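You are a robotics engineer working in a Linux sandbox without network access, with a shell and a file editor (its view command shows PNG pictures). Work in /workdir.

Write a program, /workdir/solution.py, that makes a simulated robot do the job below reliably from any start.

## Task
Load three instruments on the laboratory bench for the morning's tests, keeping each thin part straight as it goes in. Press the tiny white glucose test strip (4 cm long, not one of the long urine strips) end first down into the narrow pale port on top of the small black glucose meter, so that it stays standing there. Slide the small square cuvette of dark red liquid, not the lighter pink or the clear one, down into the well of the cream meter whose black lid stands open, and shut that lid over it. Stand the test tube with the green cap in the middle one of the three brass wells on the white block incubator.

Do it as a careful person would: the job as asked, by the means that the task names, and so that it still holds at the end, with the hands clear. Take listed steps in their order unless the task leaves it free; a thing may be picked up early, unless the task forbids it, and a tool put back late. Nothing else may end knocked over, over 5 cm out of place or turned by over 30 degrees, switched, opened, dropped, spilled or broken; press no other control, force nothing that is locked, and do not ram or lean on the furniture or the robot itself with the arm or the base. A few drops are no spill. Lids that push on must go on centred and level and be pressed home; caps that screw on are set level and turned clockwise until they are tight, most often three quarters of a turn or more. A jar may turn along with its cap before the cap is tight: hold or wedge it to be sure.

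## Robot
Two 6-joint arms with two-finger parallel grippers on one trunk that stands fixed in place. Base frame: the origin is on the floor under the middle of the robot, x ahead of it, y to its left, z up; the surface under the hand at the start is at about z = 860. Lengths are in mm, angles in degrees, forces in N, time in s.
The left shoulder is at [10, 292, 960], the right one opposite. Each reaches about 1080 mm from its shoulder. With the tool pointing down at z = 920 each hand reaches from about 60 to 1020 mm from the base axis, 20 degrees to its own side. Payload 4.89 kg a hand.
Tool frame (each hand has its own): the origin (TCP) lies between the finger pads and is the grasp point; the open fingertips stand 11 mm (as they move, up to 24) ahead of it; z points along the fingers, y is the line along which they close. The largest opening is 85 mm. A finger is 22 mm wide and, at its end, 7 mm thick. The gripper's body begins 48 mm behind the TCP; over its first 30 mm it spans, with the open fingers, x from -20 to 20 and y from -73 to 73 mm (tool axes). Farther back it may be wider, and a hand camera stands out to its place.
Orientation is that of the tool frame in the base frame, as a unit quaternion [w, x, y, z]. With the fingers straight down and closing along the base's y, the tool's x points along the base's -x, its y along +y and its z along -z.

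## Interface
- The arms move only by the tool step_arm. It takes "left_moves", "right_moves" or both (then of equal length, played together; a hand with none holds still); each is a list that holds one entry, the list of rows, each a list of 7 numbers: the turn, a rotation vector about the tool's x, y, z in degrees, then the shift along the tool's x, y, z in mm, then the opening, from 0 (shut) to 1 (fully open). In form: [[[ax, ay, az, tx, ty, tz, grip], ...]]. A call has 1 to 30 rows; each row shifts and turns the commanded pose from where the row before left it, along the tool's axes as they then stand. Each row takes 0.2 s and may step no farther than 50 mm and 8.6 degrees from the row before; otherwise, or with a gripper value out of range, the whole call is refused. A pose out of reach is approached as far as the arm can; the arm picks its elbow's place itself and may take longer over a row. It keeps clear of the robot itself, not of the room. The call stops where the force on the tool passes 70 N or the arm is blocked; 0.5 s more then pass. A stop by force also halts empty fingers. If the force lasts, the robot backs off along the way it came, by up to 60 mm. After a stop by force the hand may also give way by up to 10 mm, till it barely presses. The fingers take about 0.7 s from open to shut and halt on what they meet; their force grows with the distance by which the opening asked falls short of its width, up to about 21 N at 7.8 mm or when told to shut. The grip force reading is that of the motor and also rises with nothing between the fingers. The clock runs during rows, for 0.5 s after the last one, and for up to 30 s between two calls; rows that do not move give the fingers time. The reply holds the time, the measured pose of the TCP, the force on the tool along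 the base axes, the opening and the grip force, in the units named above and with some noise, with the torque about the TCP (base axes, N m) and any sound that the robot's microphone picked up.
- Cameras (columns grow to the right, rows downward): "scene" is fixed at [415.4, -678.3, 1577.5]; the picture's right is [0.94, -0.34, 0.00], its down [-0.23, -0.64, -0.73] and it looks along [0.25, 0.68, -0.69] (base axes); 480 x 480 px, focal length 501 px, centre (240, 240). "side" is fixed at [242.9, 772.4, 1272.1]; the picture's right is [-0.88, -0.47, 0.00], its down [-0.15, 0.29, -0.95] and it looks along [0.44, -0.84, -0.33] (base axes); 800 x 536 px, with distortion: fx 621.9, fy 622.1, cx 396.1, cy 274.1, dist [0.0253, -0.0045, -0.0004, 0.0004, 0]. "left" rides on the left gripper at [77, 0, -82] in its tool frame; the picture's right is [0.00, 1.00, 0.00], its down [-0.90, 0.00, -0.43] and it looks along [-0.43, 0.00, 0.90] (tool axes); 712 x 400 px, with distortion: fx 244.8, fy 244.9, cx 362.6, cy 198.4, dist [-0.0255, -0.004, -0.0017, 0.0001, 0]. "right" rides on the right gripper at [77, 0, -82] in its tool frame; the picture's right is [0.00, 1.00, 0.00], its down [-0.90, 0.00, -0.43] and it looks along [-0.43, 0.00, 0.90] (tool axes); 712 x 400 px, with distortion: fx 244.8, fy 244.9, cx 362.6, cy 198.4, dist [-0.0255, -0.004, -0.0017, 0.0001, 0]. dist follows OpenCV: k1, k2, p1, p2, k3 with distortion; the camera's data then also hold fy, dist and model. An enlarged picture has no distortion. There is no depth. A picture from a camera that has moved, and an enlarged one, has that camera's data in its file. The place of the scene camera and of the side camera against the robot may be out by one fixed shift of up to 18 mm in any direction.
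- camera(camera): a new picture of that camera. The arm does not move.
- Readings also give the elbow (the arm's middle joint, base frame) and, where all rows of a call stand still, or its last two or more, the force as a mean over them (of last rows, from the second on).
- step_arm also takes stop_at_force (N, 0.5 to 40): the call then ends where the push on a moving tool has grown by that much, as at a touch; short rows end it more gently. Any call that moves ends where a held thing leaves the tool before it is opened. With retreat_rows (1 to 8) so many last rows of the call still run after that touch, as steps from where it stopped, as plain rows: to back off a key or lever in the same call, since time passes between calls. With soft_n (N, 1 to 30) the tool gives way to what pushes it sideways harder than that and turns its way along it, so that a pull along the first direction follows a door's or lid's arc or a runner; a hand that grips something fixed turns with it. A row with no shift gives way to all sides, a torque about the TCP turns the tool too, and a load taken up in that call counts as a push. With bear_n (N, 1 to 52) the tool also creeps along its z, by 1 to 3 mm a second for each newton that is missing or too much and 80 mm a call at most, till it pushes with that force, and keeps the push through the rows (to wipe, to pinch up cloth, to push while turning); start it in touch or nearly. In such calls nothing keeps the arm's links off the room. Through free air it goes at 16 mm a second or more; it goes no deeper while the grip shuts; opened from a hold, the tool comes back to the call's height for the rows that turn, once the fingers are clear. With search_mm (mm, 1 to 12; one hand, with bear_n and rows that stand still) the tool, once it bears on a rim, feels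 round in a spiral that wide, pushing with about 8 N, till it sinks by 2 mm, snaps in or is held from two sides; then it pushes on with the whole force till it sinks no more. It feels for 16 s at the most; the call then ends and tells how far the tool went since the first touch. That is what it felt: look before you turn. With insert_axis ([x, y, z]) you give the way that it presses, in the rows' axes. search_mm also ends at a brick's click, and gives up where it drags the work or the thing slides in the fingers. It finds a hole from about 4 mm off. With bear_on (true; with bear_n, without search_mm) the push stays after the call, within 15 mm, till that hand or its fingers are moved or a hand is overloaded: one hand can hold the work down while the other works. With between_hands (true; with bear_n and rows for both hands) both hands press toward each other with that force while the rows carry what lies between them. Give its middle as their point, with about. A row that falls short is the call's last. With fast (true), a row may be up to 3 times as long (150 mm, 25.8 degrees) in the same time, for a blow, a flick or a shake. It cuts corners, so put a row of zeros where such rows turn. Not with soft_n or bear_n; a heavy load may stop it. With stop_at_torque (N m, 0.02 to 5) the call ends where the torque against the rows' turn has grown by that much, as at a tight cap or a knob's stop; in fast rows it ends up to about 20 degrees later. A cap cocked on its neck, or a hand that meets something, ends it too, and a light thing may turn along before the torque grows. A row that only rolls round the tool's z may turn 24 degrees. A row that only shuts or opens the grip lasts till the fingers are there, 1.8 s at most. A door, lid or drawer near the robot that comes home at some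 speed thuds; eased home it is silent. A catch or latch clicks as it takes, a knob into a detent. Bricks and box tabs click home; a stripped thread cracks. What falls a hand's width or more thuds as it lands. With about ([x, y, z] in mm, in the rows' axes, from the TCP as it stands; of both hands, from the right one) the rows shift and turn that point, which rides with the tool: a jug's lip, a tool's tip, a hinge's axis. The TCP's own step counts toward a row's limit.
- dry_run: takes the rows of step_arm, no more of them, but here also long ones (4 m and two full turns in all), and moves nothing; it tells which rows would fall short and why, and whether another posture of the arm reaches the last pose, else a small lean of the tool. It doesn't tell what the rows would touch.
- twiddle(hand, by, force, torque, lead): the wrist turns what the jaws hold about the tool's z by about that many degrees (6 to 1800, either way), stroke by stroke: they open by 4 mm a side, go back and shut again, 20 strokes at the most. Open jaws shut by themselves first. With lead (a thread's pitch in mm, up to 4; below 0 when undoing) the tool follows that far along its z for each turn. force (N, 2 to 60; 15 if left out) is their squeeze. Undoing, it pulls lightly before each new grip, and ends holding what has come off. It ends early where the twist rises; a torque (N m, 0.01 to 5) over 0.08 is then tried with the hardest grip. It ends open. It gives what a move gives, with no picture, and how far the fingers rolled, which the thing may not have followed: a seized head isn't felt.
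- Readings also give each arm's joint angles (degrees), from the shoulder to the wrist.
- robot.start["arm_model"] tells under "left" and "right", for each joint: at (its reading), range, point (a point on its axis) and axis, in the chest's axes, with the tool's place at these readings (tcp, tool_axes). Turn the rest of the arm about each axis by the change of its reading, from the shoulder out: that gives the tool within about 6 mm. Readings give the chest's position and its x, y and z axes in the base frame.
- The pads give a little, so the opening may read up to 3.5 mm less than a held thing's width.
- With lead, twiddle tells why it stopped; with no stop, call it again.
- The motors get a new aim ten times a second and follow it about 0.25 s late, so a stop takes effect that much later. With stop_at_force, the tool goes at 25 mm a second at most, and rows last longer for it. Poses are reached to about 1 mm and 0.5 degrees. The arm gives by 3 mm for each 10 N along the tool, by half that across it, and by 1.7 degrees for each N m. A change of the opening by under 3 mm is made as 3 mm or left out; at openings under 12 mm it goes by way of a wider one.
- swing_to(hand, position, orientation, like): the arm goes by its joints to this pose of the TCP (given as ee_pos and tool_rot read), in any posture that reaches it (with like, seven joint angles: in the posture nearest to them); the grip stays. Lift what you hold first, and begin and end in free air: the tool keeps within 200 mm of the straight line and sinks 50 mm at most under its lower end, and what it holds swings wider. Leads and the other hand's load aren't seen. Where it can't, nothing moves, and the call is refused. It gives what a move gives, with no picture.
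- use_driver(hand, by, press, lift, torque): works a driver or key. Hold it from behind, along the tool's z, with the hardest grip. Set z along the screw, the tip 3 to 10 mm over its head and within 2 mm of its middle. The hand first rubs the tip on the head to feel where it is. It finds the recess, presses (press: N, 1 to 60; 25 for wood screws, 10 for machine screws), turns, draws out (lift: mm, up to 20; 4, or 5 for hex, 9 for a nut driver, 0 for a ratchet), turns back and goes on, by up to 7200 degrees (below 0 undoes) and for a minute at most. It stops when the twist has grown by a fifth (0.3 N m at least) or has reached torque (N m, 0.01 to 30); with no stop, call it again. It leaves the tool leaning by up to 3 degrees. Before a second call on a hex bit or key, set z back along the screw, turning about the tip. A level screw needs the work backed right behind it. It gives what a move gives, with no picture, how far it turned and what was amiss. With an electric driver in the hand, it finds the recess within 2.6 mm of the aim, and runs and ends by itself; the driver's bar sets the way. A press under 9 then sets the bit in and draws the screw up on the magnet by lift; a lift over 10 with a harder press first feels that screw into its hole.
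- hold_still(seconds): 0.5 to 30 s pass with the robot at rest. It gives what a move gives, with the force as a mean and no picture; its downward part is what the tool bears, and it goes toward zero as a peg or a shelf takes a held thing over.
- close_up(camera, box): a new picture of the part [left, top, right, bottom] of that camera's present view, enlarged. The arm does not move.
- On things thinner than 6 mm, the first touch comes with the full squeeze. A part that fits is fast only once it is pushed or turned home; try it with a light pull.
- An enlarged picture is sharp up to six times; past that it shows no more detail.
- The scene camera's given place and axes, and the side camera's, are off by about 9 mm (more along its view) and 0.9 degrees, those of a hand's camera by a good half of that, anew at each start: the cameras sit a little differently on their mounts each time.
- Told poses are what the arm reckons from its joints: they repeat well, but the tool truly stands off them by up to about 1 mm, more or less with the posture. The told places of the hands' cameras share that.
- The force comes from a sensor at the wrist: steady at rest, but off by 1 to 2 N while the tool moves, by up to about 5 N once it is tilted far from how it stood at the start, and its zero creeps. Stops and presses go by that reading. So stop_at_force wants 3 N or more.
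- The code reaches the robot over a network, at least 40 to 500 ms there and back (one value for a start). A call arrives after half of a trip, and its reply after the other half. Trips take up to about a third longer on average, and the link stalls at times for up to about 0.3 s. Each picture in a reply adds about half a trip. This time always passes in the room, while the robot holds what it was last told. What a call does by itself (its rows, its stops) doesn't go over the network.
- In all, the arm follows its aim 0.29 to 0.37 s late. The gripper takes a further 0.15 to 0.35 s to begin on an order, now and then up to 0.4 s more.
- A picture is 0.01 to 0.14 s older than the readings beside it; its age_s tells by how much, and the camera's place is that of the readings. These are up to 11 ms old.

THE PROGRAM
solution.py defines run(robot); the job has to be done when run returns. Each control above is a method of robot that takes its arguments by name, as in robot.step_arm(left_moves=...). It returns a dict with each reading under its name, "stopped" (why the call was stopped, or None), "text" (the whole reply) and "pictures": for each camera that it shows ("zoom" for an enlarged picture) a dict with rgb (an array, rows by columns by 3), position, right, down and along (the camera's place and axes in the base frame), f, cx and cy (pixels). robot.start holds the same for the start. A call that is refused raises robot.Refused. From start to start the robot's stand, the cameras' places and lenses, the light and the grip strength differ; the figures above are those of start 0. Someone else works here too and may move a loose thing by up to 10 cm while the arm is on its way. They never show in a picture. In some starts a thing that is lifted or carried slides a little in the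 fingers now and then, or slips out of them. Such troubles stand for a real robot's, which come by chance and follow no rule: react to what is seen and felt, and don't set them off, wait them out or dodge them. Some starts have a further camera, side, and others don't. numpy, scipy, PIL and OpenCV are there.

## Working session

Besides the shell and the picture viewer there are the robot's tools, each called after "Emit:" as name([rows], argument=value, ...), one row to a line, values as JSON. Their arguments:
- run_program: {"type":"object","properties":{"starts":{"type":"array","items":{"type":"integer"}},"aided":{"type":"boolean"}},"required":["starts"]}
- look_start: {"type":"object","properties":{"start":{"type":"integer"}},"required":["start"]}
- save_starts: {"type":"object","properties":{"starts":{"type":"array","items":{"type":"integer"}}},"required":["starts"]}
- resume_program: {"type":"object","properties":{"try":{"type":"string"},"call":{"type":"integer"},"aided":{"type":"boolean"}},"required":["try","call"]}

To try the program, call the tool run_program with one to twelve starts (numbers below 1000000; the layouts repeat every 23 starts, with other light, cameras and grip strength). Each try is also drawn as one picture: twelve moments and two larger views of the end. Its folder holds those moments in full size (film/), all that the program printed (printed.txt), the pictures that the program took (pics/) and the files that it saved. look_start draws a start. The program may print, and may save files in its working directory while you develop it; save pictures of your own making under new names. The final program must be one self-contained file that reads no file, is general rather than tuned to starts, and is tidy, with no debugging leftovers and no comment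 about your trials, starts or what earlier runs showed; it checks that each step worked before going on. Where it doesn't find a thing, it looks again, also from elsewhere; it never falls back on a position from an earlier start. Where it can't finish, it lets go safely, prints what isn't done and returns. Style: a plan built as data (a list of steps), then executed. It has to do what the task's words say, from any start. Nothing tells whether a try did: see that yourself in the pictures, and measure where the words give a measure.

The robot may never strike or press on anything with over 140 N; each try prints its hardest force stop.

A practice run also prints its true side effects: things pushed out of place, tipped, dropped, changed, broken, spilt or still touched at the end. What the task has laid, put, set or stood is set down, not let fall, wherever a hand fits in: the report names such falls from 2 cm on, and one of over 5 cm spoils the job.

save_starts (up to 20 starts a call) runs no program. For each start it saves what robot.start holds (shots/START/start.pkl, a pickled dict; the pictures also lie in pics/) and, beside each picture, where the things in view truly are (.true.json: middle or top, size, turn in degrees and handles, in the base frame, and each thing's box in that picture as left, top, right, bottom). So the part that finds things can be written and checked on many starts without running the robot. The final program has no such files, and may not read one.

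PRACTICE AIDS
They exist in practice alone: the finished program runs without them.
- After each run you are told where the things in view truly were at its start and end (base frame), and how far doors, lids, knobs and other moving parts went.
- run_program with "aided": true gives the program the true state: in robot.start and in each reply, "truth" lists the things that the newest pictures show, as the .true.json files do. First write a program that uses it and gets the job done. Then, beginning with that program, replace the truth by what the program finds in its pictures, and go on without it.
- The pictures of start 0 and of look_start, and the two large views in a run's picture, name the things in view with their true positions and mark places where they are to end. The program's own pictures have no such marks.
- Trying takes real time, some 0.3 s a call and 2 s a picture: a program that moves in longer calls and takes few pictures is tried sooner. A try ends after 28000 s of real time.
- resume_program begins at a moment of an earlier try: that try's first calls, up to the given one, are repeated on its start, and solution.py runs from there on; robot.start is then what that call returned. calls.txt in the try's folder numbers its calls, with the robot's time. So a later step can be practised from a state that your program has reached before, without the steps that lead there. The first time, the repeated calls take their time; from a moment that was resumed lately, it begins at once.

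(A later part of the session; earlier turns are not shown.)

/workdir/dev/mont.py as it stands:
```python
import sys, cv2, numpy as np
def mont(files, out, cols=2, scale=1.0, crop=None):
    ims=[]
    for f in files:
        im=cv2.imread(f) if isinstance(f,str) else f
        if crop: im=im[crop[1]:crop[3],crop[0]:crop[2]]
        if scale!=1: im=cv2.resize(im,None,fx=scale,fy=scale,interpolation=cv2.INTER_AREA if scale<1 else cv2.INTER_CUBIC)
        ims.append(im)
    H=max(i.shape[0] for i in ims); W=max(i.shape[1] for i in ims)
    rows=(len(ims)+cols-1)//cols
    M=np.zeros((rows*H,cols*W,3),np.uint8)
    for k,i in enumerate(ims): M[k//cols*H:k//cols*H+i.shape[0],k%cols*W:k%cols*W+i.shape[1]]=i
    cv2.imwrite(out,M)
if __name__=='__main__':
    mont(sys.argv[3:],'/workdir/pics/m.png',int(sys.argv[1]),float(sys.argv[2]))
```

```bash
cd /workdir; ls . src dev runs; wc -l src/* dev/*.py
```

```text
.:
dev
pics
runs
shots
solution.py
src
start0

dev:
aided1.py
aided2.py
base0.py
base1.py
lib.py
mont.py
mount_r1.npy
mount_r2.npy
mount_r3.npy
mount_r4.npy
mount_r5.npy
mount_r6.npy
mount_r7.npy
mount_r8.npy
show.py
t_port.py
tab.py
trace.py

runs:
003_start0
004_start0
005_start0
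006_start0
007_start1
007_start2
007_start3
007_start4
007_start5
007_start6
007_start7
007_start8
008_start1
008_start2
008_start3
008_start4
008_start5
008_start6

src:
a_geometry.py
b_vision.py
   69 src/a_geometry.py
  165 src/b_vision.py
  141 dev/aided1.py
  170 dev/aided2.py
   62 dev/base0.py
   55 dev/base1.py
   47 dev/lib.py
   15 dev/mont.py
   13 dev/show.py
   15 dev/t_port.py
   18 dev/tab.py
   20 dev/trace.py
  790 total
```

```bash
cd /workdir; cat src/a_geometry.py src/b_vision.py dev/lib.py dev/t_port.py
```

```text
"""Loads three bench instruments: strip into the glucose meter, cuvette into the
haemoglobin meter (then its lid is shut), green-capped tube into the incubator.

All places come from the hand cameras. A thing is spotted by its colours in a wide
picture and then measured by fitting the outline of its model to close-ups.
Lengths are in mm, angles in degrees, poses are 4 x 4 matrices in the base frame.
"""
from collections import namedtuple
from itertools import product

import cv2
import numpy as np
from scipy.optimize import least_squares
from scipy.spatial.transform import Rotation


# ---------------------------------------------------------------- geometry

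def pose(position=(0, 0, 0), turn=(0, 0, 0)):
    """The pose with this position and this rotation vector."""
    matrix = np.eye(4)
    matrix[:3, :3] = Rotation.from_rotvec(turn, degrees=True).as_matrix()
    matrix[:3, 3] = position
    return matrix


def shift(x=0.0, y=0.0, z=0.0):
    return pose((x, y, z))


def turn(x=0.0, y=0.0, z=0.0):
    return pose(turn=(x, y, z))


def inverse(matrix):
    return np.linalg.inv(matrix)


def apply(matrix, points):
    return np.asarray(points, float) @ matrix[:3, :3].T + matrix[:3, 3]


def rotation_vector(matrix):
    return Rotation.from_matrix(matrix[:3, :3]).as_rotvec(degrees=True)


def distance(first, second):
    return float(np.linalg.norm(first[:3, 3] - second[:3, 3]))


def angle(first, second):
    return float(np.linalg.norm(rotation_vector(inverse(first) @ second)))


def box(xs, ys, zs, radius=0.0):
    """Points whose hull is the box with these ranges and rounded edges."""
    ranges = np.sort(np.array([xs, ys, zs], float)) + [radius, -radius]
    corners = np.array(list(product(*ranges)))
    if not radius:
        return corners
    ball = np.array([v for v in product((-1, -0.5, 0, 0.5, 1), repeat=3) if max(map(abs, v)) == 1])
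    ball = radius * ball / np.linalg.norm(ball, axis=1, keepdims=True)
    return (corners[:, None] + ball).reshape(-1, 3)


def cylinder(radius, heights, y=0.0):
    """Points whose hull is an upright cylinder, or a disc if there is one height."""
    around = np.linspace(0, 2 * np.pi, 36, endpoint=False)
    return np.array([(radius * np.cos(a), y + radius * np.sin(a), z) for z in heights for a in around])


# ---------------------------------------------------------------- pictures

def ramp(values, low, high):
    return np.clip((values - low) / (high - low), 0, 1)


# Tones are linear in the colours and serve to find outlines.
TONES = {
    'light': lambda r, g, b: (r + g + b) / 3,
    'dark': lambda r, g, b: -(r + g + b) / 3,
    'red': lambda r, g, b: r - (g + b) / 2,
    'green': lambda r, g, b: g - (r + b) / 2,
    'yellow': lambda r, g, b: (r + g) / 2 - b,
}


class View:
    """A picture with its camera; colours are scaled so that pale greys are about 1."""

    def __init__(self, picture, mount=np.eye(4)):
        self.told = np.eye(4)
        self.told[:3] = np.column_stack([picture[key] for key in ('right', 'down', 'along', 'position')])
        self.told[:3, :3] = Rotation.from_matrix(self.told[:3, :3]).as_matrix()
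        self.camera = self.told @ mount
        self.focal = np.array([picture['f'], picture.get('fy', picture['f'])])
        self.centre = np.array([picture['cx'], picture['cy']]) - 0.5
        self.distortion = picture.get('dist', np.zeros(5))
        rgb = np.asarray(picture['rgb'], np.float32)
        self.size = np.array(rgb.shape[1::-1])
        self.rgb = rgb / self.white(rgb)
        self.maps = {}

    @staticmethod
    def white(rgb):
        pixels = rgb[::4, ::4].reshape(-1, 3)
        high, low = pixels.max(1), pixels.min(1)
        grey = (high > 0.5 * np.percentile(high, 95)) & (high < 250) & (low > 0.75 * high)
        return np.median(pixels[grey], 0) if grey.sum() > 100 else np.float32([180, 180, 180])

    def project(self, points):
        local = apply(inverse(self.camera), points)
        x, y = (local[..., i] / np.maximum(local[..., 2], 1) for i in (0, 1))
        k1, k2, p1, p2, k3 = self.distortion
        r2 = np.minimum(x * x + y * y, 3.5)
        radial = 1 + r2 * (k1 + r2 * (k2 + r2 * k3))
        bent = np.stack([x * radial + 2 * p1 * x * y + p2 * (r2 + 2 * x * x),
                         y * radial + 2 * p2 * x * y + p1 * (r2 + 2 * y * y)], -1)
        return bent * self.focal + self.centre

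    def scale(self, point):
        """Pixels for each mm at this point."""
        return self.focal[0] / max(apply(inverse(self.camera), point)[2], 1)

    def shows(self, pixels, margin=3):
        return np.all((pixels > margin) & (pixels < self.size - 1 - margin), -1)

    def sample(self, rule, pixels, blur=1.0):
        """What the rule makes of the colours at these pixels (an array of rows of pixels)."""
        if (rule, blur) not in self.maps:
            smooth = cv2.GaussianBlur(self.rgb, (0, 0), blur)
            self.maps[rule, blur] = rule(*cv2.split(smooth)).astype(np.float32)
        return cv2.remap(self.maps[rule, blur], pixels.astype(np.float32), None,
                         cv2.INTER_LINEAR, borderMode=cv2.BORDER_REPLICATE)


# ---------------------------------------------------------------- fitting outlines

# A convex part shows more of its tone than what lies round it. `clean` picks the
# points of its outline where that holds.
Part = namedtuple('Part', 'cloud tone clean', defaults=[None])
Outline = namedtuple('Outline', 'view tone points normals')
Fit = namedtuple('Fit', 'pose quality')

FAINTEST_EDGE = 0.012


def outline(view, part, placed, spacing=4.0):
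    """Evenly spaced model points on the part's outline, with their outward normals in the picture."""
    pixels = view.project(apply(placed, part.cloud))
    ring = cv2.convexHull(pixels.astype(np.float32), returnPoints=False)[:, 0]
    ring = np.append(ring, ring[0])
    sides = np.diff(pixels[ring], axis=0)
    lengths = np.linalg.norm(sides, axis=1) + 1e-9
    marks = np.append(0, np.cumsum(lengths))
    stations = np.arange(spacing / 2, marks[-1], max(spacing, marks[-1] / 1000))
    side = np.searchsorted(marks, stations) - 1
    points = np.column_stack([np.interp(stations, marks, part.cloud[ring, i]) for i in range(3)])
    normals = (sides / lengths[:, None])[side, ::-1] * [1, -1]
    good = view.shows(view.project(apply(placed, points)), 6)
    if part.clean:
        good &= part.clean(*points.T)
    return Outline(view, TONES[part.tone], points[good], normals[good])


def outlines(views, parts, placed):
    lines = [outline(view, part, placed) for view in views for part in parts]
    return [line for line in lines if len(line.points)]


def best_offset(lines, placed, reach):
    """The shift in one picture, up to `reach` mm, that lays the outlines on the strongest edges."""
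    view = lines[0].view
    span = reach * view.scale(placed[:3, 3])
    steps = np.linspace(-span, span, 2 * int(np.clip(span / 1.5, 1, 40)) + 1)
    offsets = np.array(list(product(steps, steps)))
    score = np.zeros(len(offsets))
    for line in lines:
        pixels = view.project(apply(placed, line.points[::2]))[:, None] + offsets
        across = 3 * line.normals[::2, None]
        fall = view.sample(line.tone, pixels - across, 2.0) - view.sample(line.tone, pixels + across, 2.0)
        score += np.clip(fall, -0.25, 0.25).sum(0)
    return offsets[np.argmax(score)]


def find_edges(line, pixels, span):
    """For each pixel the strongest fall of the tone along its normal, and whether there is one."""
    steps = np.arange(-span - 1, span + 1.1, 0.5)
    across = pixels[:, None] + steps[:, None] * line.normals[:, None]
    sideways = (line.normals[:, ::-1] * [1, -1])[:, None]
    profile = np.mean([line.view.sample(line.tone, across + s * sideways) for s in (-1.5, 0, 1.5)], 0)
    fall = (profile[:, :-4] - profile[:, 4:]) / 2
    peak = np.argmax(fall, 1)
    inner = np.clip(peak, 1, fall.shape[1] - 2)
    before, top, after = (fall[np.arange(len(fall)), inner + i] for i in (-1, 0, 1))
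    between = np.clip((before - after) / (2 * (before - 2 * top + after) - 1e-9), -1, 1)
    along = steps[inner + 2] + 0.5 * between
    return pixels + along[:, None] * line.normals, (peak == inner) & (top > FAINTEST_EDGE)


def fit(views, parts, guess, freedom, reach=5.0):
    """The pose near the guess that lays the parts' outlines on the edges in the views.

    `freedom` is how far the guess may be out, along and about its own axes. The
    quality is the share of the outline that lies on an edge.
    """
    freedom = np.array(freedom, float)
    change = np.zeros(6)

    def changed(values):
        return guess @ pose(*(values * freedom).reshape(2, 3))

    def misses(values):
        placed = changed(values)
        return np.concatenate([np.sum((line.view.project(apply(placed, line.points)) - edges) * line.normals, 1)
                               for line, edges in zip(lines, targets)])

    for number, span in enumerate((8, 7, 5, 3, 3)):
        placed = changed(change)
        lines = outlines(views, parts, placed)
        if not lines:
            return Fit(guess, 0.0)
        offsets = {view: np.zeros(2) for view in views}
        if number == 0 and reach:
            for view in {line.view for line in lines}:
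                offsets[view] = best_offset([line for line in lines if line.view is view], placed, reach)
        starts = [line.view.project(apply(placed, line.points)) + offsets[line.view] for line in lines]
        targets, found = zip(*[find_edges(line, start, span) for line, start in zip(lines, starts)])
        found = np.concatenate(found)
        weights = found * 1.0
        for _ in range(3):
            change = least_squares(lambda values: np.append(weights * misses(values), 3 * values), change).x
            weights = found / np.hypot(1, misses(change) / (span / 4))
    return Fit(changed(change), float(np.mean(found & (np.abs(misses(change)) < 1.5))))
import pickle, glob, sys
sys.path.insert(0,'/workdir/dev')
from mont import mont
for f in sorted(glob.glob('/workdir/src/[a-c]_*.py')): exec(open(f).read())
np.set_printoptions(precision=2, suppress=True, linewidth=200)
_c={}
def log(run):
    if run not in _c: _c[run]={e['name']:e for e in pickle.load(open(f'/workdir/runs/{run}/log.pkl','rb'))}
    return _c[run]
def tru(e,n):
    t=[t for t in e['truth'] if t['name']==n][0]; return np.array(t.get('centre',t.get('top')))
def tool(e):
    r=e['last']; h=e['hand']; w,x,y,z=r[h+'_tool_rot']; T=np.eye(4); T[:3,:3]=Rotation.from_quat([x,y,z,w]).as_matrix(); T[:3,3]=r[h+'_ee_pos']; return T
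def vec(T): return np.r_[T[:3,3],rotation_vector(T)]
def draw(view,parts,placed,k=1,col=(0,255,0),im=None):
    if im is None:
        im=np.clip(view.rgb[...,::-1]*170,0,255).astype(np.uint8).copy()
        if k!=1: im=cv2.resize(im,None,fx=k,fy=k,interpolation=cv2.INTER_CUBIC)
    for l in outlines([view],parts,placed):
        for p in view.project(apply(placed,l.points)): cv2.circle(im,tuple(int(v) for v in ((p+.5)*k-.5)*16),10,col,-1,cv2.LINE_AA,4)
    return im
def joint(items, model, x0, sig, rounds=(8,6,4,3,3)):
    """items: list of (view, key); model(x, key) -> (parts, placed, mount). numeric joint fit via hull re-evaluation"""
    x=np.array(x0,float); x0=x.copy(); sig=np.array(sig,float)
    def sdist(view,cloud,placed,edges):
        px=view.project(apply(placed,cloud)); ring=cv2.convexHull(px.astype(np.float32),returnPoints=False)[:,0]
        a=px[ring]; s=np.roll(a,-1,0)-a; L=np.linalg.norm(s,axis=1); ok=L>1e-2
        n=(s[ok]/L[ok,None])[:,::-1]*[1,-1]
        return -((edges@n.T)-(a[ok]*n).sum(1)).max(1)
    for span in rounds:
        obs=[]
        for view,key in items:
            parts,placed,mount=model(x,key); view.camera=view.told@mount; o=[]
            for i,p in enumerate(parts):
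                l=outline(view,p,placed)
                if len(l.points):
                    e,f=find_edges(l,view.project(apply(placed,l.points)),span); o.append((i,e[f]))
            obs.append(o)
        def res(x):
            out=[]
            for (view,key),o in zip(items,obs):
                parts,placed,mount=model(x,key); view.camera=view.told@mount
                out+=[sdist(view,parts[i].cloud,placed,e) for i,e in o if len(e)]
            return np.concatenate(out+[(x-x0)/sig*1.0])
        r=least_squares(res,x,loss='soft_l1',f_scale=span/6,diff_step=None,x_scale=sig,max_nfev=8,jac=lambda x:(lambda r0:np.column_stack([(res(x+np.eye(len(x))[i]*.01)-r0)/.01 for i in range(len(x))]))(res(x))); x=r.x
    rr=res(x)[:-len(x)]
    return x,np.median(np.abs(rr))*1.48,np.mean(np.abs(rr)<1.5)
from lib import *
for s in range(1,9):
    L=log(f'007_start{s}')
    e=L['cal0']; T=tool(e); v=View(e['pic'])
    if s<3: print('mount',vec(inverse(T)@v.told))
    P=pose(tru(e,'glucose meter strip port')+[0,0,14])
    def parts(d): return [Part(box((-d[0],d[0]),(-d[1],d[1]),(-16,0),d[2]),'light',lambda x,y,z:z>-11),Part(box((-d[3],d[3]),(-d[4],d[4]),(d[5],d[5])),'dark')]
    d0=[15,15,1.5,1.4,4.3,-.4]
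    views=[View(L['cal%d'%k]['pic']) for k in range(6)]
    f=fit(views[:1],parts(d0),P,[5,5,5,.5,.5,.5],12)
    m0=inverse(views[0].told)@P@inverse(f.pose)@views[0].told
    x,sd,q=joint([(v,0) for v in views],lambda x,k:(parts(x[6:]),P,pose(x[:3],x[3:6])),np.r_[vec(m0),d0],[5,5,5,1,1,1]+[1]*6,(16,12,8,5,3))
    print(s,x,'sd %.2f q %.2f'%(sd,q))
    np.save(f'/workdir/dev/mount_r{s}.npy',x[:6])
    if s==1: mont([draw(v,parts(x[6:]),P) for v in views[:4]],'/workdir/pics/m.png',2,1)
```

```bash
cd /workdir; cat dev/base1.py dev/aided2.py dev/mont.py dev/show.py; cat solution.py | tail -70
```

```text
import pickle, time
import numpy as np, cv2
from scipy.spatial.transform import Rotation as Rot

DOWN = np.diag([-1.0, 1.0, -1.0])
def rz(d): return Rot.from_euler('z', d, degrees=True).as_matrix()
def ry(d): return Rot.from_euler('y', d, degrees=True).as_matrix()
def rx(d): return Rot.from_euler('x', d, degrees=True).as_matrix()
def find(r, name):
    for t in r['truth']:
        if t['name'] == name: return t
class Bot:
    def __init__(s, robot):
        s.robot = robot; s.last = robot.start; s.log = []; s.trace = []; s.tag = ''
        s.grip = {h: min(1, s.last[h + '_opening'] / 85) for h in ('left', 'right')}
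        s.aim = {h: s.pose(h) for h in ('left', 'right')}
    def pose(s, h):
        w, x, y, z = s.last[h + '_tool_rot']
        return np.array(s.last[h + '_ee_pos'], float), Rot.from_quat([x, y, z, w]).as_matrix()
    def move(s, h, p1, R1=None, step=45, turn=8, extra=1, **kw):
        p0, R0 = s.aim[h]
        R1 = R0 if R1 is None else R1
        rv = Rot.from_matrix(R0.T @ R1).as_rotvec(degrees=True)
        d = np.array(p1, float) - p0
        n = min(30 - extra, max(1, int(np.ceil(max(np.linalg.norm(d) / step, np.linalg.norm(rv) / turn)))))
        out = []; R = R0
        for i in range(n):
            out.append([*(rv / n), *(R.T @ d / n), s.grip[h]])
            R = R @ Rot.from_rotvec(rv / n, degrees=True).as_matrix()
        out += [[0] * 6 + [s.grip[h]]] * extra
        s.last = r = s.robot.step_arm(**{h + '_moves': [[[float(v) for v in r] for r in out]]}, **kw)
        s.aim[h] = (np.array(p1, float), R1)
        if r['stopped'] or np.linalg.norm(s.pose(h)[0] - p1) > 2: s.aim[h] = (s.pose(h)[0], R1 if 'lies on' in str(r['stopped']) else s.pose(h)[1])
        s.trace.append((s.tag, h, {k: v for k, v in r.items() if k != 'pictures'}))
        return r
    def jaw(s, h, mm):
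        s.grip[h] = float(np.clip(mm / 85, 0, 1))
        return s.move(h, *s.aim[h])
    def keep(s, name, h, r, cam):
        pic = r['pictures'][cam]
        s.log.append(dict(name=name, hand=h, pic=pic, truth=r.get('truth'), last={k: v for k, v in s.last.items() if k not in ('pictures', 'truth')}))
        return pic
    def save(s):
        pickle.dump(s.log, open('log.pkl', 'wb')); pickle.dump(s.trace, open('trace.pkl', 'wb'))
    def shot(s, name, h):
        return s.keep(name, h, s.robot.camera(camera=h), h)
    def zoom(s, name, h, pt, half=60):
        c = s.cam(h); u = c[1].T @ (np.array(pt) - c[0])
        x, y = 362.6 + 244.8 * u[0] / u[2], 198.4 + 244.8 * u[1] / u[2]
        w = half * 1.78; x = np.clip(x, w, 712 - w); y = np.clip(y, half, 400 - half)
        return s.keep(name, h, s.robot.close_up(camera=h, box=[int(x - w), int(y - half), int(x + w), int(y + half)]), 'zoom')
    def cam(s, h):
        p, R = s.pose(h)
        C = np.array([[0, -.9028, -.43], [1, 0, 0], [0, -.43, .9028]])
        return p + R @ np.array([77, 0, -82.]), R @ C
import pickle, time
import numpy as np, cv2
from scipy.spatial.transform import Rotation as Rot

DOWN = np.diag([-1.0, 1.0, -1.0])
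def rz(d): return Rot.from_euler('z', d, degrees=True).as_matrix()
def ry(d): return Rot.from_euler('y', d, degrees=True).as_matrix()
def rx(d): return Rot.from_euler('x', d, degrees=True).as_matrix()
def find(r, name):
    for t in r['truth']:
        if t['name'] == name: return t
class Bot:
    def __init__(s, robot):
        s.robot = robot; s.last = robot.start; s.log = []; s.trace = []; s.tag = ''
        s.grip = {h: min(1, s.last[h + '_opening'] / 85) for h in ('left', 'right')}
        s.aim = {h: s.pose(h) for h in ('left', 'right')}
    def pose(s, h):
        w, x, y, z = s.last[h + '_tool_rot']
        return np.array(s.last[h + '_ee_pos'], float), Rot.from_quat([x, y, z, w]).as_matrix()
    def move(s, h, p1, R1=None, step=45, turn=8, extra=1, **kw):
        p0, R0 = s.aim[h]
        R1 = R0 if R1 is None else R1
        rv = Rot.from_matrix(R0.T @ R1).as_rotvec(degrees=True)
        d = np.array(p1, float) - p0
        n = min(30 - extra, max(1, int(np.ceil(max(np.linalg.norm(d) / step, np.linalg.norm(rv) / turn)))))
        out = []; R = R0
        for i in range(n):
            out.append([*(rv / n), *(R.T @ d / n), s.grip[h]])
            R = R @ Rot.from_rotvec(rv / n, degrees=True).as_matrix()
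        out += [[0] * 6 + [s.grip[h]]] * extra
        s.last = r = s.robot.step_arm(**{h + '_moves': [[[float(v) for v in r] for r in out]]}, **kw)
        s.aim[h] = (np.array(p1, float), R1)
        if r['stopped'] or np.linalg.norm(s.pose(h)[0] - p1) > 2: s.aim[h] = (s.pose(h)[0], R1 if 'lies on' in str(r['stopped']) else s.pose(h)[1])
        s.trace.append((s.tag, h, {k: v for k, v in r.items() if k != 'pictures'}))
        return r
    def jaw(s, h, mm):
        s.grip[h] = float(np.clip(mm / 85, 0, 1))
        return s.move(h, *s.aim[h])
    def keep(s, name, h, r, cam):
        pic = r['pictures'][cam]
        s.log.append(dict(name=name, hand=h, pic=pic, truth=r.get('truth'), last={k: v for k, v in s.last.items() if k not in ('pictures', 'truth')}))
        return pic
    def save(s):
        pickle.dump(s.log, open('log.pkl', 'wb')); pickle.dump(s.trace, open('trace.pkl', 'wb'))
    def shot(s, name, h):
        return s.keep(name, h, s.robot.camera(camera=h), h)
    def zoom(s, name, h, pt, half=60):
        c = s.cam(h); u = c[1].T @ (np.array(pt) - c[0])
        x, y = 362.6 + 244.8 * u[0] / u[2], 198.4 + 244.8 * u[1] / u[2]
        w = half * 1.78; x = np.clip(x, w, 712 - w); y = np.clip(y, half, 400 - half)
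        return s.keep(name, h, s.robot.close_up(camera=h, box=[int(x - w), int(y - half), int(x + w), int(y + half)]), 'zoom')
    def cam(s, h):
        p, R = s.pose(h)
        C = np.array([[0, -.9028, -.43], [1, 0, 0], [0, -.43, .9028]])
        return p + R @ np.array([77, 0, -82.]), R @ C

def run(robot):
    b = Bot(robot)
    try: job(b)
    finally: b.save()
def job(b):
    def T(n):
        t = find(b.last, n); return np.array(t.get('centre', t.get('top')))
    def yaw(n): return find(b.last, n)['yaw'] + 90
    h = 'right'
    b.tag = 'survey'
    b.move(h, [600, -400, 1130], DOWN); b.shot('ov_r0', h)
    b.move(h, [600, -150, 1130], DOWN); b.shot('ov_r1', h)
    b.move(h, [600, -400, 1080], DOWN)
    b.jaw(h, 85)
    for k, (a, t, dist, dy) in enumerate([(0, 0, 170, 0), (0, 25, 170, 60), (50, 0, 170, -60), (-45, -15, 170, 0), (-90, 20, 190, 60), (-90, 0, 150, -40)]):
        P = T('glucose meter strip port') + [0, 0, 14]
        R = rz(a) @ ry(-t) @ DOWN
        p = P - R @ (np.array([77, 0, -82.]) + dist * np.array([-.33, 0, .944]) + [0, dy, 0])
        b.move(h, p, R, extra=2); b.zoom('cal%d' % k, h, P, 40)
        if k in (0, 3): b.shot('calw%d' % k, h)
    b.tag = 'strip_go'
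    R = rz(-90) @ DOWN
    b.move(h, T('glucose strip') + [0, 0, 110], R); b.jaw(h, 30)
    for i in range(3):
        s = T('glucose strip'); R = rz(-90 + yaw('glucose strip')) @ DOWN
        g = s + [0, 0, 20 - 17 + 24]
        b.move(h, g + [0, 0, 30], R, extra=2)
        if np.linalg.norm(T('glucose strip') - s) < 2: break
    b.zoom('s1', h, s, 45)
    b.move(h, g, R, step=10, extra=2, stop_at_force=6); b.zoom('s2', h, s, 50)
    b.jaw(h, 0); b.tag = 'strip_held'; b.zoom('s3', h, s, 45)
    b.move(h, g + [0, 0, 30], R, step=8); b.zoom('s4', h, s + [0, 0, 25], 45)
    b.move(h, g + [0, 0, 90], R)
    R = rz(-90 + yaw('glucose meter strip port')) @ DOWN
    P = T('glucose meter strip port') + [0, 0, 47]
    b.move(h, P + [0, 0, 34], R, extra=2); b.zoom('s5', h, P + [0, 0, -15], 50)
    P = P + (T('glucose meter strip port') - T('glucose strip')) * [1, 1, 0] * (np.linalg.norm((T('glucose meter strip port') - T('glucose strip'))[:2]) > 1.1)
    b.move(h, P + [0, 0, 17], R, extra=2); b.zoom('s6', h, P + [0, 0, -27], 34)
    b.move(h, P - [0, 0, 2], R, step=2, stop_at_force=4); b.zoom('s7', h, P + [0, 0, -27], 34)
    b.tag = 'strip_free'
    b.jaw(h, 30); b.move(h, P + [0, 0, 50], R); b.zoom('s8', h, P + [0, 0, -27], 34)
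    b.tag = 'well_look'
    R = ry(-30) @ DOWN
    b.move(h, [600, -300, 1080], R); b.jaw(h, 85)
    W = T('haemoglobin meter cuvette well')
    b.move(h, W + [-110, -30, 110], ry(-15) @ DOWN, extra=2); b.zoom('w0', h, W + [0, 0, 20], 60)
    b.move(h, W + [-30, 20, 100], R, extra=2); b.zoom('w1', h, W + [0, 0, 20], 80)
    b.tag = 'cuv_go'
    b.move(h, T('sample cuvette') + [-20, 0, 130], ry(-10) @ DOWN); b.shot('c0', h); b.jaw(h, 32)
    for i in range(3):
        s = T('sample cuvette'); R = rz(yaw('sample cuvette')) @ ry(-30) @ DOWN
        g = s + [0, 0, 23 - 7] - R[:, 2] * 12
        b.move(h, g + [0, 0, 30], R, extra=2)
        if np.linalg.norm(T('sample cuvette') - s) < 2: break
    b.zoom('c1', h, s, 70)
    b.move(h, g, R, step=10, extra=2, stop_at_force=6); b.zoom('c2', h, s, 70)
    b.jaw(h, 0); b.tag = 'cuv_held'
    b.move(h, g + [0, 0, 30], R, step=8); b.zoom('c4', h, s + [0, 0, 30], 70)
    b.move(h, g + [0, 0, 105], R)
    R = ry(-30) @ DOWN
    P = W + [0, 0, 39] - R[:, 2] * 12
    b.move(h, P + [0, 0, 38], R, extra=2); b.zoom('c5', h, W + [0, 0, 43], 90)
    P = P + (W - T('sample cuvette')) * [1, 1, 0] * (np.linalg.norm((W - T('sample cuvette'))[:2]) > 1.1)
    b.move(h, P + [0, 0, 24], R, extra=2); b.zoom('c6', h, W + [0, 0, 33], 70)
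    b.move(h, P - [0, 0, 2], R, step=2, stop_at_force=4); b.zoom('c7', h, W + [0, 0, 33], 70)
    b.tag = 'cuv_free'
    b.jaw(h, 32); b.move(h, P + [-20, 0, 40], R); b.zoom('c8', h, W + [0, 0, 23], 70)
    R = ry(-48) @ DOWN
    piv = W + [43, 0, 0]
    def lid(u, w, a):
        a = np.radians(a)
        return piv + u * np.array([-np.cos(a), 0, np.sin(a)]) + w * np.array([np.sin(a), 0, np.cos(a)])
    tip = R @ [4, 0, 19]
    b.tag = 'lid'
    b.jaw(h, 66)
    b.move(h, W + [-45, 0, 128], R); b.zoom('l0', h, lid(50, 25, 95), 90)
    b.move(h, lid(103, 46.5, 95) - tip + [-30, 0, 5], R)
    b.move(h, lid(103, 46.5, 95) - tip, R, step=5, stop_at_force=5)
    b.jaw(h, 0)
    for a in range(85, 0, -10):
        b.move(h, lid(103, 46.5, a) - tip, R, step=5, stop_at_force=25)
    b.move(h, lid(103, 46.5, -2) - tip, R, step=2, stop_at_force=15)
    b.jaw(h, 66); b.move(h, W + [-105, 0, 128], R); b.zoom('l9', h, lid(50, 25, 0), 90)
    b.move(h, [500, -300, 1150], DOWN)
    h = 'left'; b.tag = 'tube_go'
    b.move(h, [600, 150, 1130], DOWN); b.shot('ov_l0', h)
    b.move(h, [600, 400, 1130], DOWN); b.shot('ov_l1', h)
    for k, (a, t, dist, dy) in enumerate([(0, 0, 170, 0), (-45, 20, 170, 50), (45, 0, 170, -50), (0, 30, 190, 0)]):
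        P = T('reagent tube') + [0, 0, 50]
        R = rz(a) @ ry(-t) @ DOWN
        p = P - R @ (np.array([77, 0, -82.]) + dist * np.array([-.33, 0, .944]) + [0, dy, 0])
        b.move(h, p, R, extra=2); b.zoom('lcal%d' % k, h, P - [0, 0, 30], 80)
    R = ry(-40) @ DOWN
    b.jaw(h, 32)
    for i in range(3):
        s = T('reagent tube')
        g = s + [0, 0, 50 - 12] - R[:, 2] * 10
        b.move(h, g + [0, 0, 30], R, extra=2)
        if np.linalg.norm(T('reagent tube') - s) < 2: break
    b.zoom('t1', h, s + [0, 0, 20], 110)
    b.move(h, g, R, step=10, extra=2, stop_at_force=6)
    b.jaw(h, 0); b.tag = 'tube_held'; b.zoom('t3', h, s + [0, 0, 20], 110)
    b.move(h, g + [0, 0, 50], R, step=8); b.zoom('t4', h, s + [0, 0, 55], 120)
    b.move(h, g + [0, 0, 145], R)
    W = T('block incubator middle well'); P = W + [0, 0, 88] - R[:, 2] * 10
    b.move(h, [600, P[1], g[2] + 145], R)
    b.move(h, P + [0, 0, 57], R, extra=2); b.zoom('t5', h, W + [0, 0, 85], 140)
    P = P + (W - T('reagent tube')) * [1, 1, 0] * (np.linalg.norm((W - T('reagent tube'))[:2]) > 1.1)
    b.move(h, P + [0, 0, 41], R, extra=2); b.zoom('t6', h, W + [0, 0, 45], 50)
    b.move(h, P - [0, 0, 2], R, step=2, stop_at_force=4); b.zoom('t7', h, W + [0, 0, 60], 110)
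    b.tag = 'tube_free'
    b.jaw(h, 32); b.move(h, P + [-40, 0, 40], R); b.zoom('t8', h, W + [0, 0, 50], 110)
    b.move(h, W + [-130, 0, 130], ry(-20) @ DOWN, extra=2); b.zoom('t9', h, W + [0, 0, 50], 80)
    b.move(h, [600, 200, 1150], R)
import sys, cv2, numpy as np
def mont(files, out, cols=2, scale=1.0, crop=None):
    ims=[]
    for f in files:
        im=cv2.imread(f) if isinstance(f,str) else f
        if crop: im=im[crop[1]:crop[3],crop[0]:crop[2]]
        if scale!=1: im=cv2.resize(im,None,fx=scale,fy=scale,interpolation=cv2.INTER_AREA if scale<1 else cv2.INTER_CUBIC)
        ims.append(im)
    H=max(i.shape[0] for i in ims); W=max(i.shape[1] for i in ims)
    rows=(len(ims)+cols-1)//cols
    M=np.zeros((rows*H,cols*W,3),np.uint8)
    for k,i in enumerate(ims): M[k//cols*H:k//cols*H+i.shape[0],k%cols*W:k%cols*W+i.shape[1]]=i
    cv2.imwrite(out,M)
if __name__=='__main__':
    mont(sys.argv[3:],'/workdir/pics/m.png',int(sys.argv[1]),float(sys.argv[2]))
import pickle, sys, cv2
sys.path.insert(0,'/workdir/dev')
from mont import mont
# show.py cols scale run:name ...
ims=[]; cache={}
for a in sys.argv[3:]:
    run,names=a.split(':')
    if run not in cache: cache[run]=pickle.load(open(f'/workdir/runs/{run}/log.pkl','rb'))
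    for n in names.split(','):
        for e in cache[run]:
            if e['name']==n:
                im=e['pic']['rgb'][...,::-1].copy(); cv2.putText(im,run+' '+n,(5,18),0,.6,(0,0,255),2); ims.append(im)
mont(ims,'/workdir/pics/m.png',int(sys.argv[1]),float(sys.argv[2]))
        if t['name'] == name: return t
class Bot:
    def __init__(s, robot):
        s.robot = robot; s.last = robot.start; s.log = []; s.trace = []; s.tag = ''
        s.grip = {h: min(1, s.last[h + '_opening'] / 85) for h in ('left', 'right')}
        s.aim = {h: s.pose(h) for h in ('left', 'right')}
    def pose(s, h):
        w, x, y, z = s.last[h + '_tool_rot']
        return np.array(s.last[h + '_ee_pos'], float), Rot.from_quat([x, y, z, w]).as_matrix()
    def move(s, h, p1, R1=None, step=45, turn=8, extra=1, **kw):
        p0, R0 = s.aim[h]
        R1 = R0 if R1 is None else R1
        rv = Rot.from_matrix(R0.T @ R1).as_rotvec(degrees=True)
        d = np.array(p1, float) - p0
        n = min(30 - extra, max(1, int(np.ceil(max(np.linalg.norm(d) / step, np.linalg.norm(rv) / turn)))))
        out = []; R = R0
        for i in range(n):
            out.append([*(rv / n), *(R.T @ d / n), s.grip[h]])
            R = R @ Rot.from_rotvec(rv / n, degrees=True).as_matrix()
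        out += [[0] * 6 + [s.grip[h]]] * extra
        s.last = r = s.robot.step_arm(**{h + '_moves': [[[float(v) for v in r] for r in out]]}, **kw)
        s.aim[h] = (np.array(p1, float), R1)
        if r['stopped'] or np.linalg.norm(s.pose(h)[0] - p1) > 2: s.aim[h] = (s.pose(h)[0], R1 if 'lies on' in str(r['stopped']) else s.pose(h)[1])
        s.trace.append((s.tag, h, {k: v for k, v in r.items() if k != 'pictures'}))
        return r
    def jaw(s, h, mm):
        s.grip[h] = float(np.clip(mm / 85, 0, 1))
        return s.move(h, *s.aim[h])
    def keep(s, name, h, r, cam):
        pic = r['pictures'][cam]
        s.log.append(dict(name=name, hand=h, pic=pic, truth=r.get('truth'), last={k: v for k, v in s.last.items() if k not in ('pictures', 'truth')}))
        return pic
    def save(s):
        pickle.dump(s.log, open('log.pkl', 'wb')); pickle.dump(s.trace, open('trace.pkl', 'wb'))
    def shot(s, name, h):
        return s.keep(name, h, s.robot.camera(camera=h), h)
    def zoom(s, name, h, pt, half=60):
        c = s.cam(h); u = c[1].T @ (np.array(pt) - c[0])
        x, y = 362.6 + 244.8 * u[0] / u[2], 198.4 + 244.8 * u[1] / u[2]
        w = half * 1.78; x = np.clip(x, w, 712 - w); y = np.clip(y, half, 400 - half)
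        return s.keep(name, h, s.robot.close_up(camera=h, box=[int(x - w), int(y - half), int(x + w), int(y + half)]), 'zoom')
    def cam(s, h):
        p, R = s.pose(h)
        C = np.array([[0, -.9028, -.43], [1, 0, 0], [0, -.43, .9028]])
        return p + R @ np.array([77, 0, -82.]), R @ C

def run(robot):
    b = Bot(robot)
    try: job(b)
    finally: b.save()
def job(b):
    def T(n):
        t = find(b.last, n); return np.array(t.get('centre', t.get('top')))
    for h, sy in (('right', -1), ('left', 1)):
        b.move(h, [330, 250 * sy, 1150], ry(30) @ DOWN, extra=2)
        p, R = b.pose(h)
        for k, y in enumerate((-46, 46)): b.zoom('f%s%d' % (h[0], k), h, p + R @ [0, y, -6], 60)
        b.zoom('f%sb' % h[0], h, p + R @ [0, 0, -6], 100)
    h = 'right'
    b.move(h, [540, -400, 1100], DOWN, extra=2); b.shot('sv_r0', h); b.zoom('sv_r0z', h, [600, -400, 860], 110)
    b.move(h, [540, -130, 1100], DOWN, extra=2); b.shot('sv_r1', h); b.zoom('sv_r1z', h, [600, -130, 860], 110)
    b.move(h, [720, -130, 1100], ry(-25) @ DOWN, extra=2); b.shot('sv_r2', h)
    b.move(h, [500, -300, 1150], DOWN)
    h = 'left'
    b.move(h, [540, 380, 1130], DOWN, extra=2); b.shot('sv_l0', h); b.zoom('sv_l0z', h, [600, 380, 860], 110)
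    b.move(h, [720, 180, 1130], ry(-25) @ DOWN, extra=2); b.shot('sv_l1', h)
    W = T('block incubator middle well')
    b.move(h, W + [-110, 0, 150], ry(-20) @ DOWN, extra=2); b.zoom('i0', h, W + [0, 0, 30], 55)
    b.move(h, W + [-6, 0, 150], ry(-40) @ DOWN, extra=2); b.zoom('i1', h, W + [0, 0, 30], 75)
    b.move(h, W + [-100, 60, 130], rz(-20) @ ry(-30) @ DOWN, extra=2); b.zoom('i2', h, W + [0, 0, 30], 55)
```

View /workdir/pics/m.png

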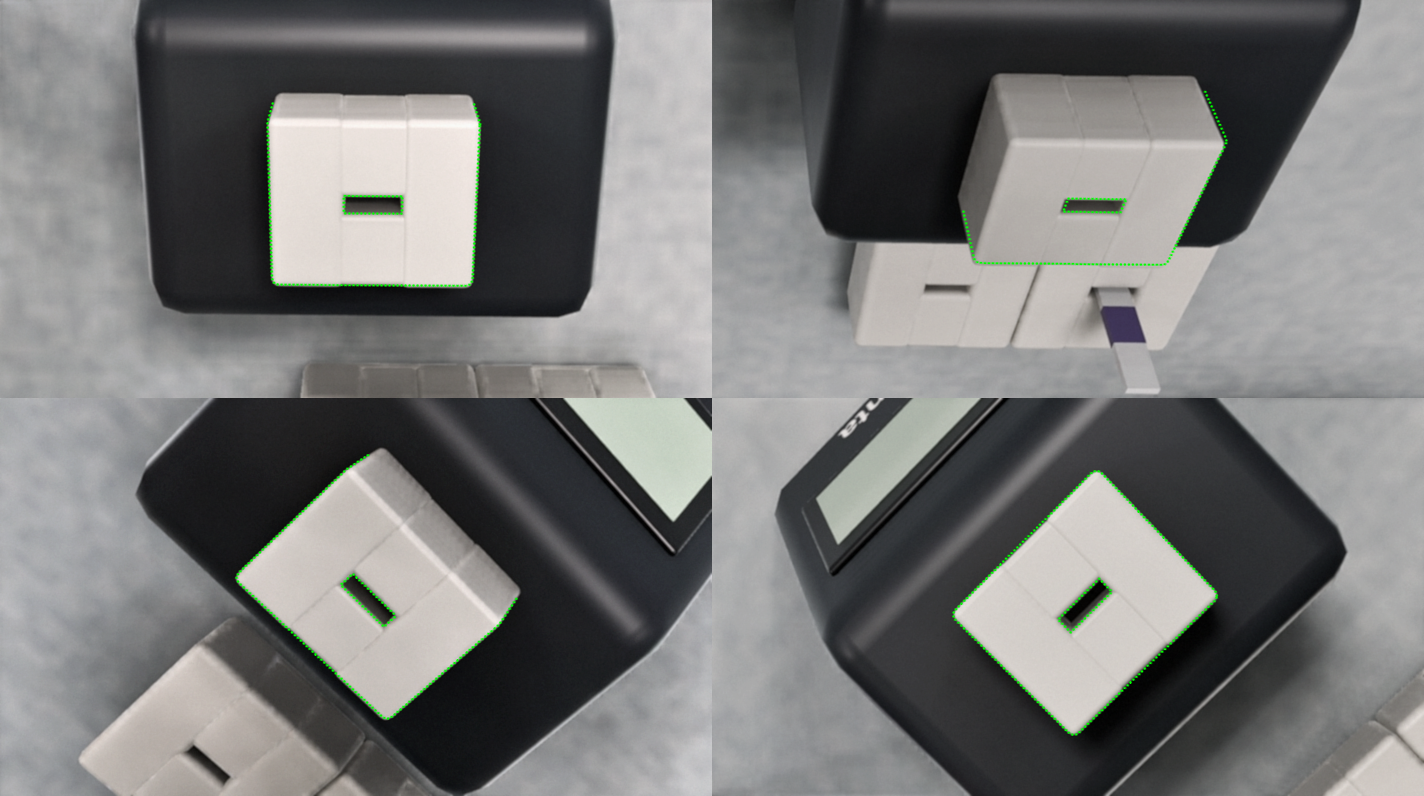

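View /workdir/start0/pics/000_scene.png

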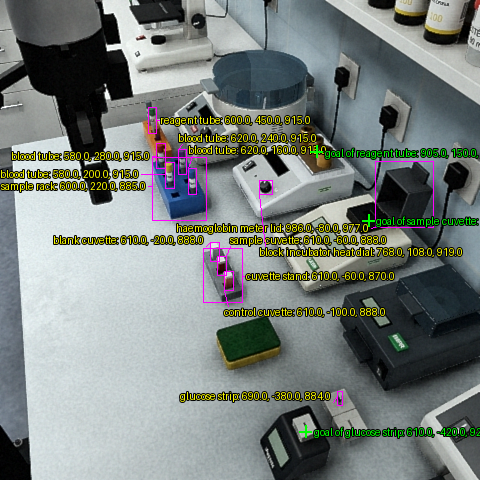

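```bash
cd /workdir; python3 dev/t_port.py; python3 dev/show.py 2 1 008_start1:fr0,fr1 008_start2:fr0,fl1 008_start3:frb,fl0
```

```text
mount [ 77.    -0.3  -81.8  -20.11 -19.95  88.43]
1 [-1.    0.08  4.47  0.41 -0.24 -0.45 12.05 14.06  0.97  1.24  3.95 -0.24] sd 0.60 q 0.91
mount [ 76.5   -0.4  -81.9  -19.96 -19.9   88.37]
2 [ 0.03  1.03  0.6   0.52 -0.54 -0.03 11.94 14.14  0.8   1.24  3.95 -1.19] sd 0.79 q 0.80
3 [ 1.59 -7.69  3.13 -0.76 -1.06  0.37 11.9  14.19  1.53  1.22  3.93 -1.81] sd 0.88 q 0.80
4 [ 6.24 -0.13 -1.74  0.05 -0.7  -0.63 12.07 14.14  0.9   1.18  4.03 -0.47] sd 0.87 q 0.82
5 [ 4.02 -6.64 -2.98 -1.92 -0.22  0.44 12.   14.18  1.13  1.28  4.04 -1.08] sd 0.84 q 0.89
6 [-0.75  1.98 13.54 -0.26  0.49 -0.29 11.95 13.97  2.29  1.18  3.97 -1.88] sd 1.06 q 0.78
7 [ 6.63  4.94  9.88 -0.26  0.35  0.08 11.87 14.09  0.72  1.23  3.9  -0.82] sd 0.81 q 0.80
8 [ 2.86  1.85  5.87  0.93 -0.62  0.23 11.94 13.92  0.04  1.22  3.92  0.44] sd 0.67 q 0.87
```

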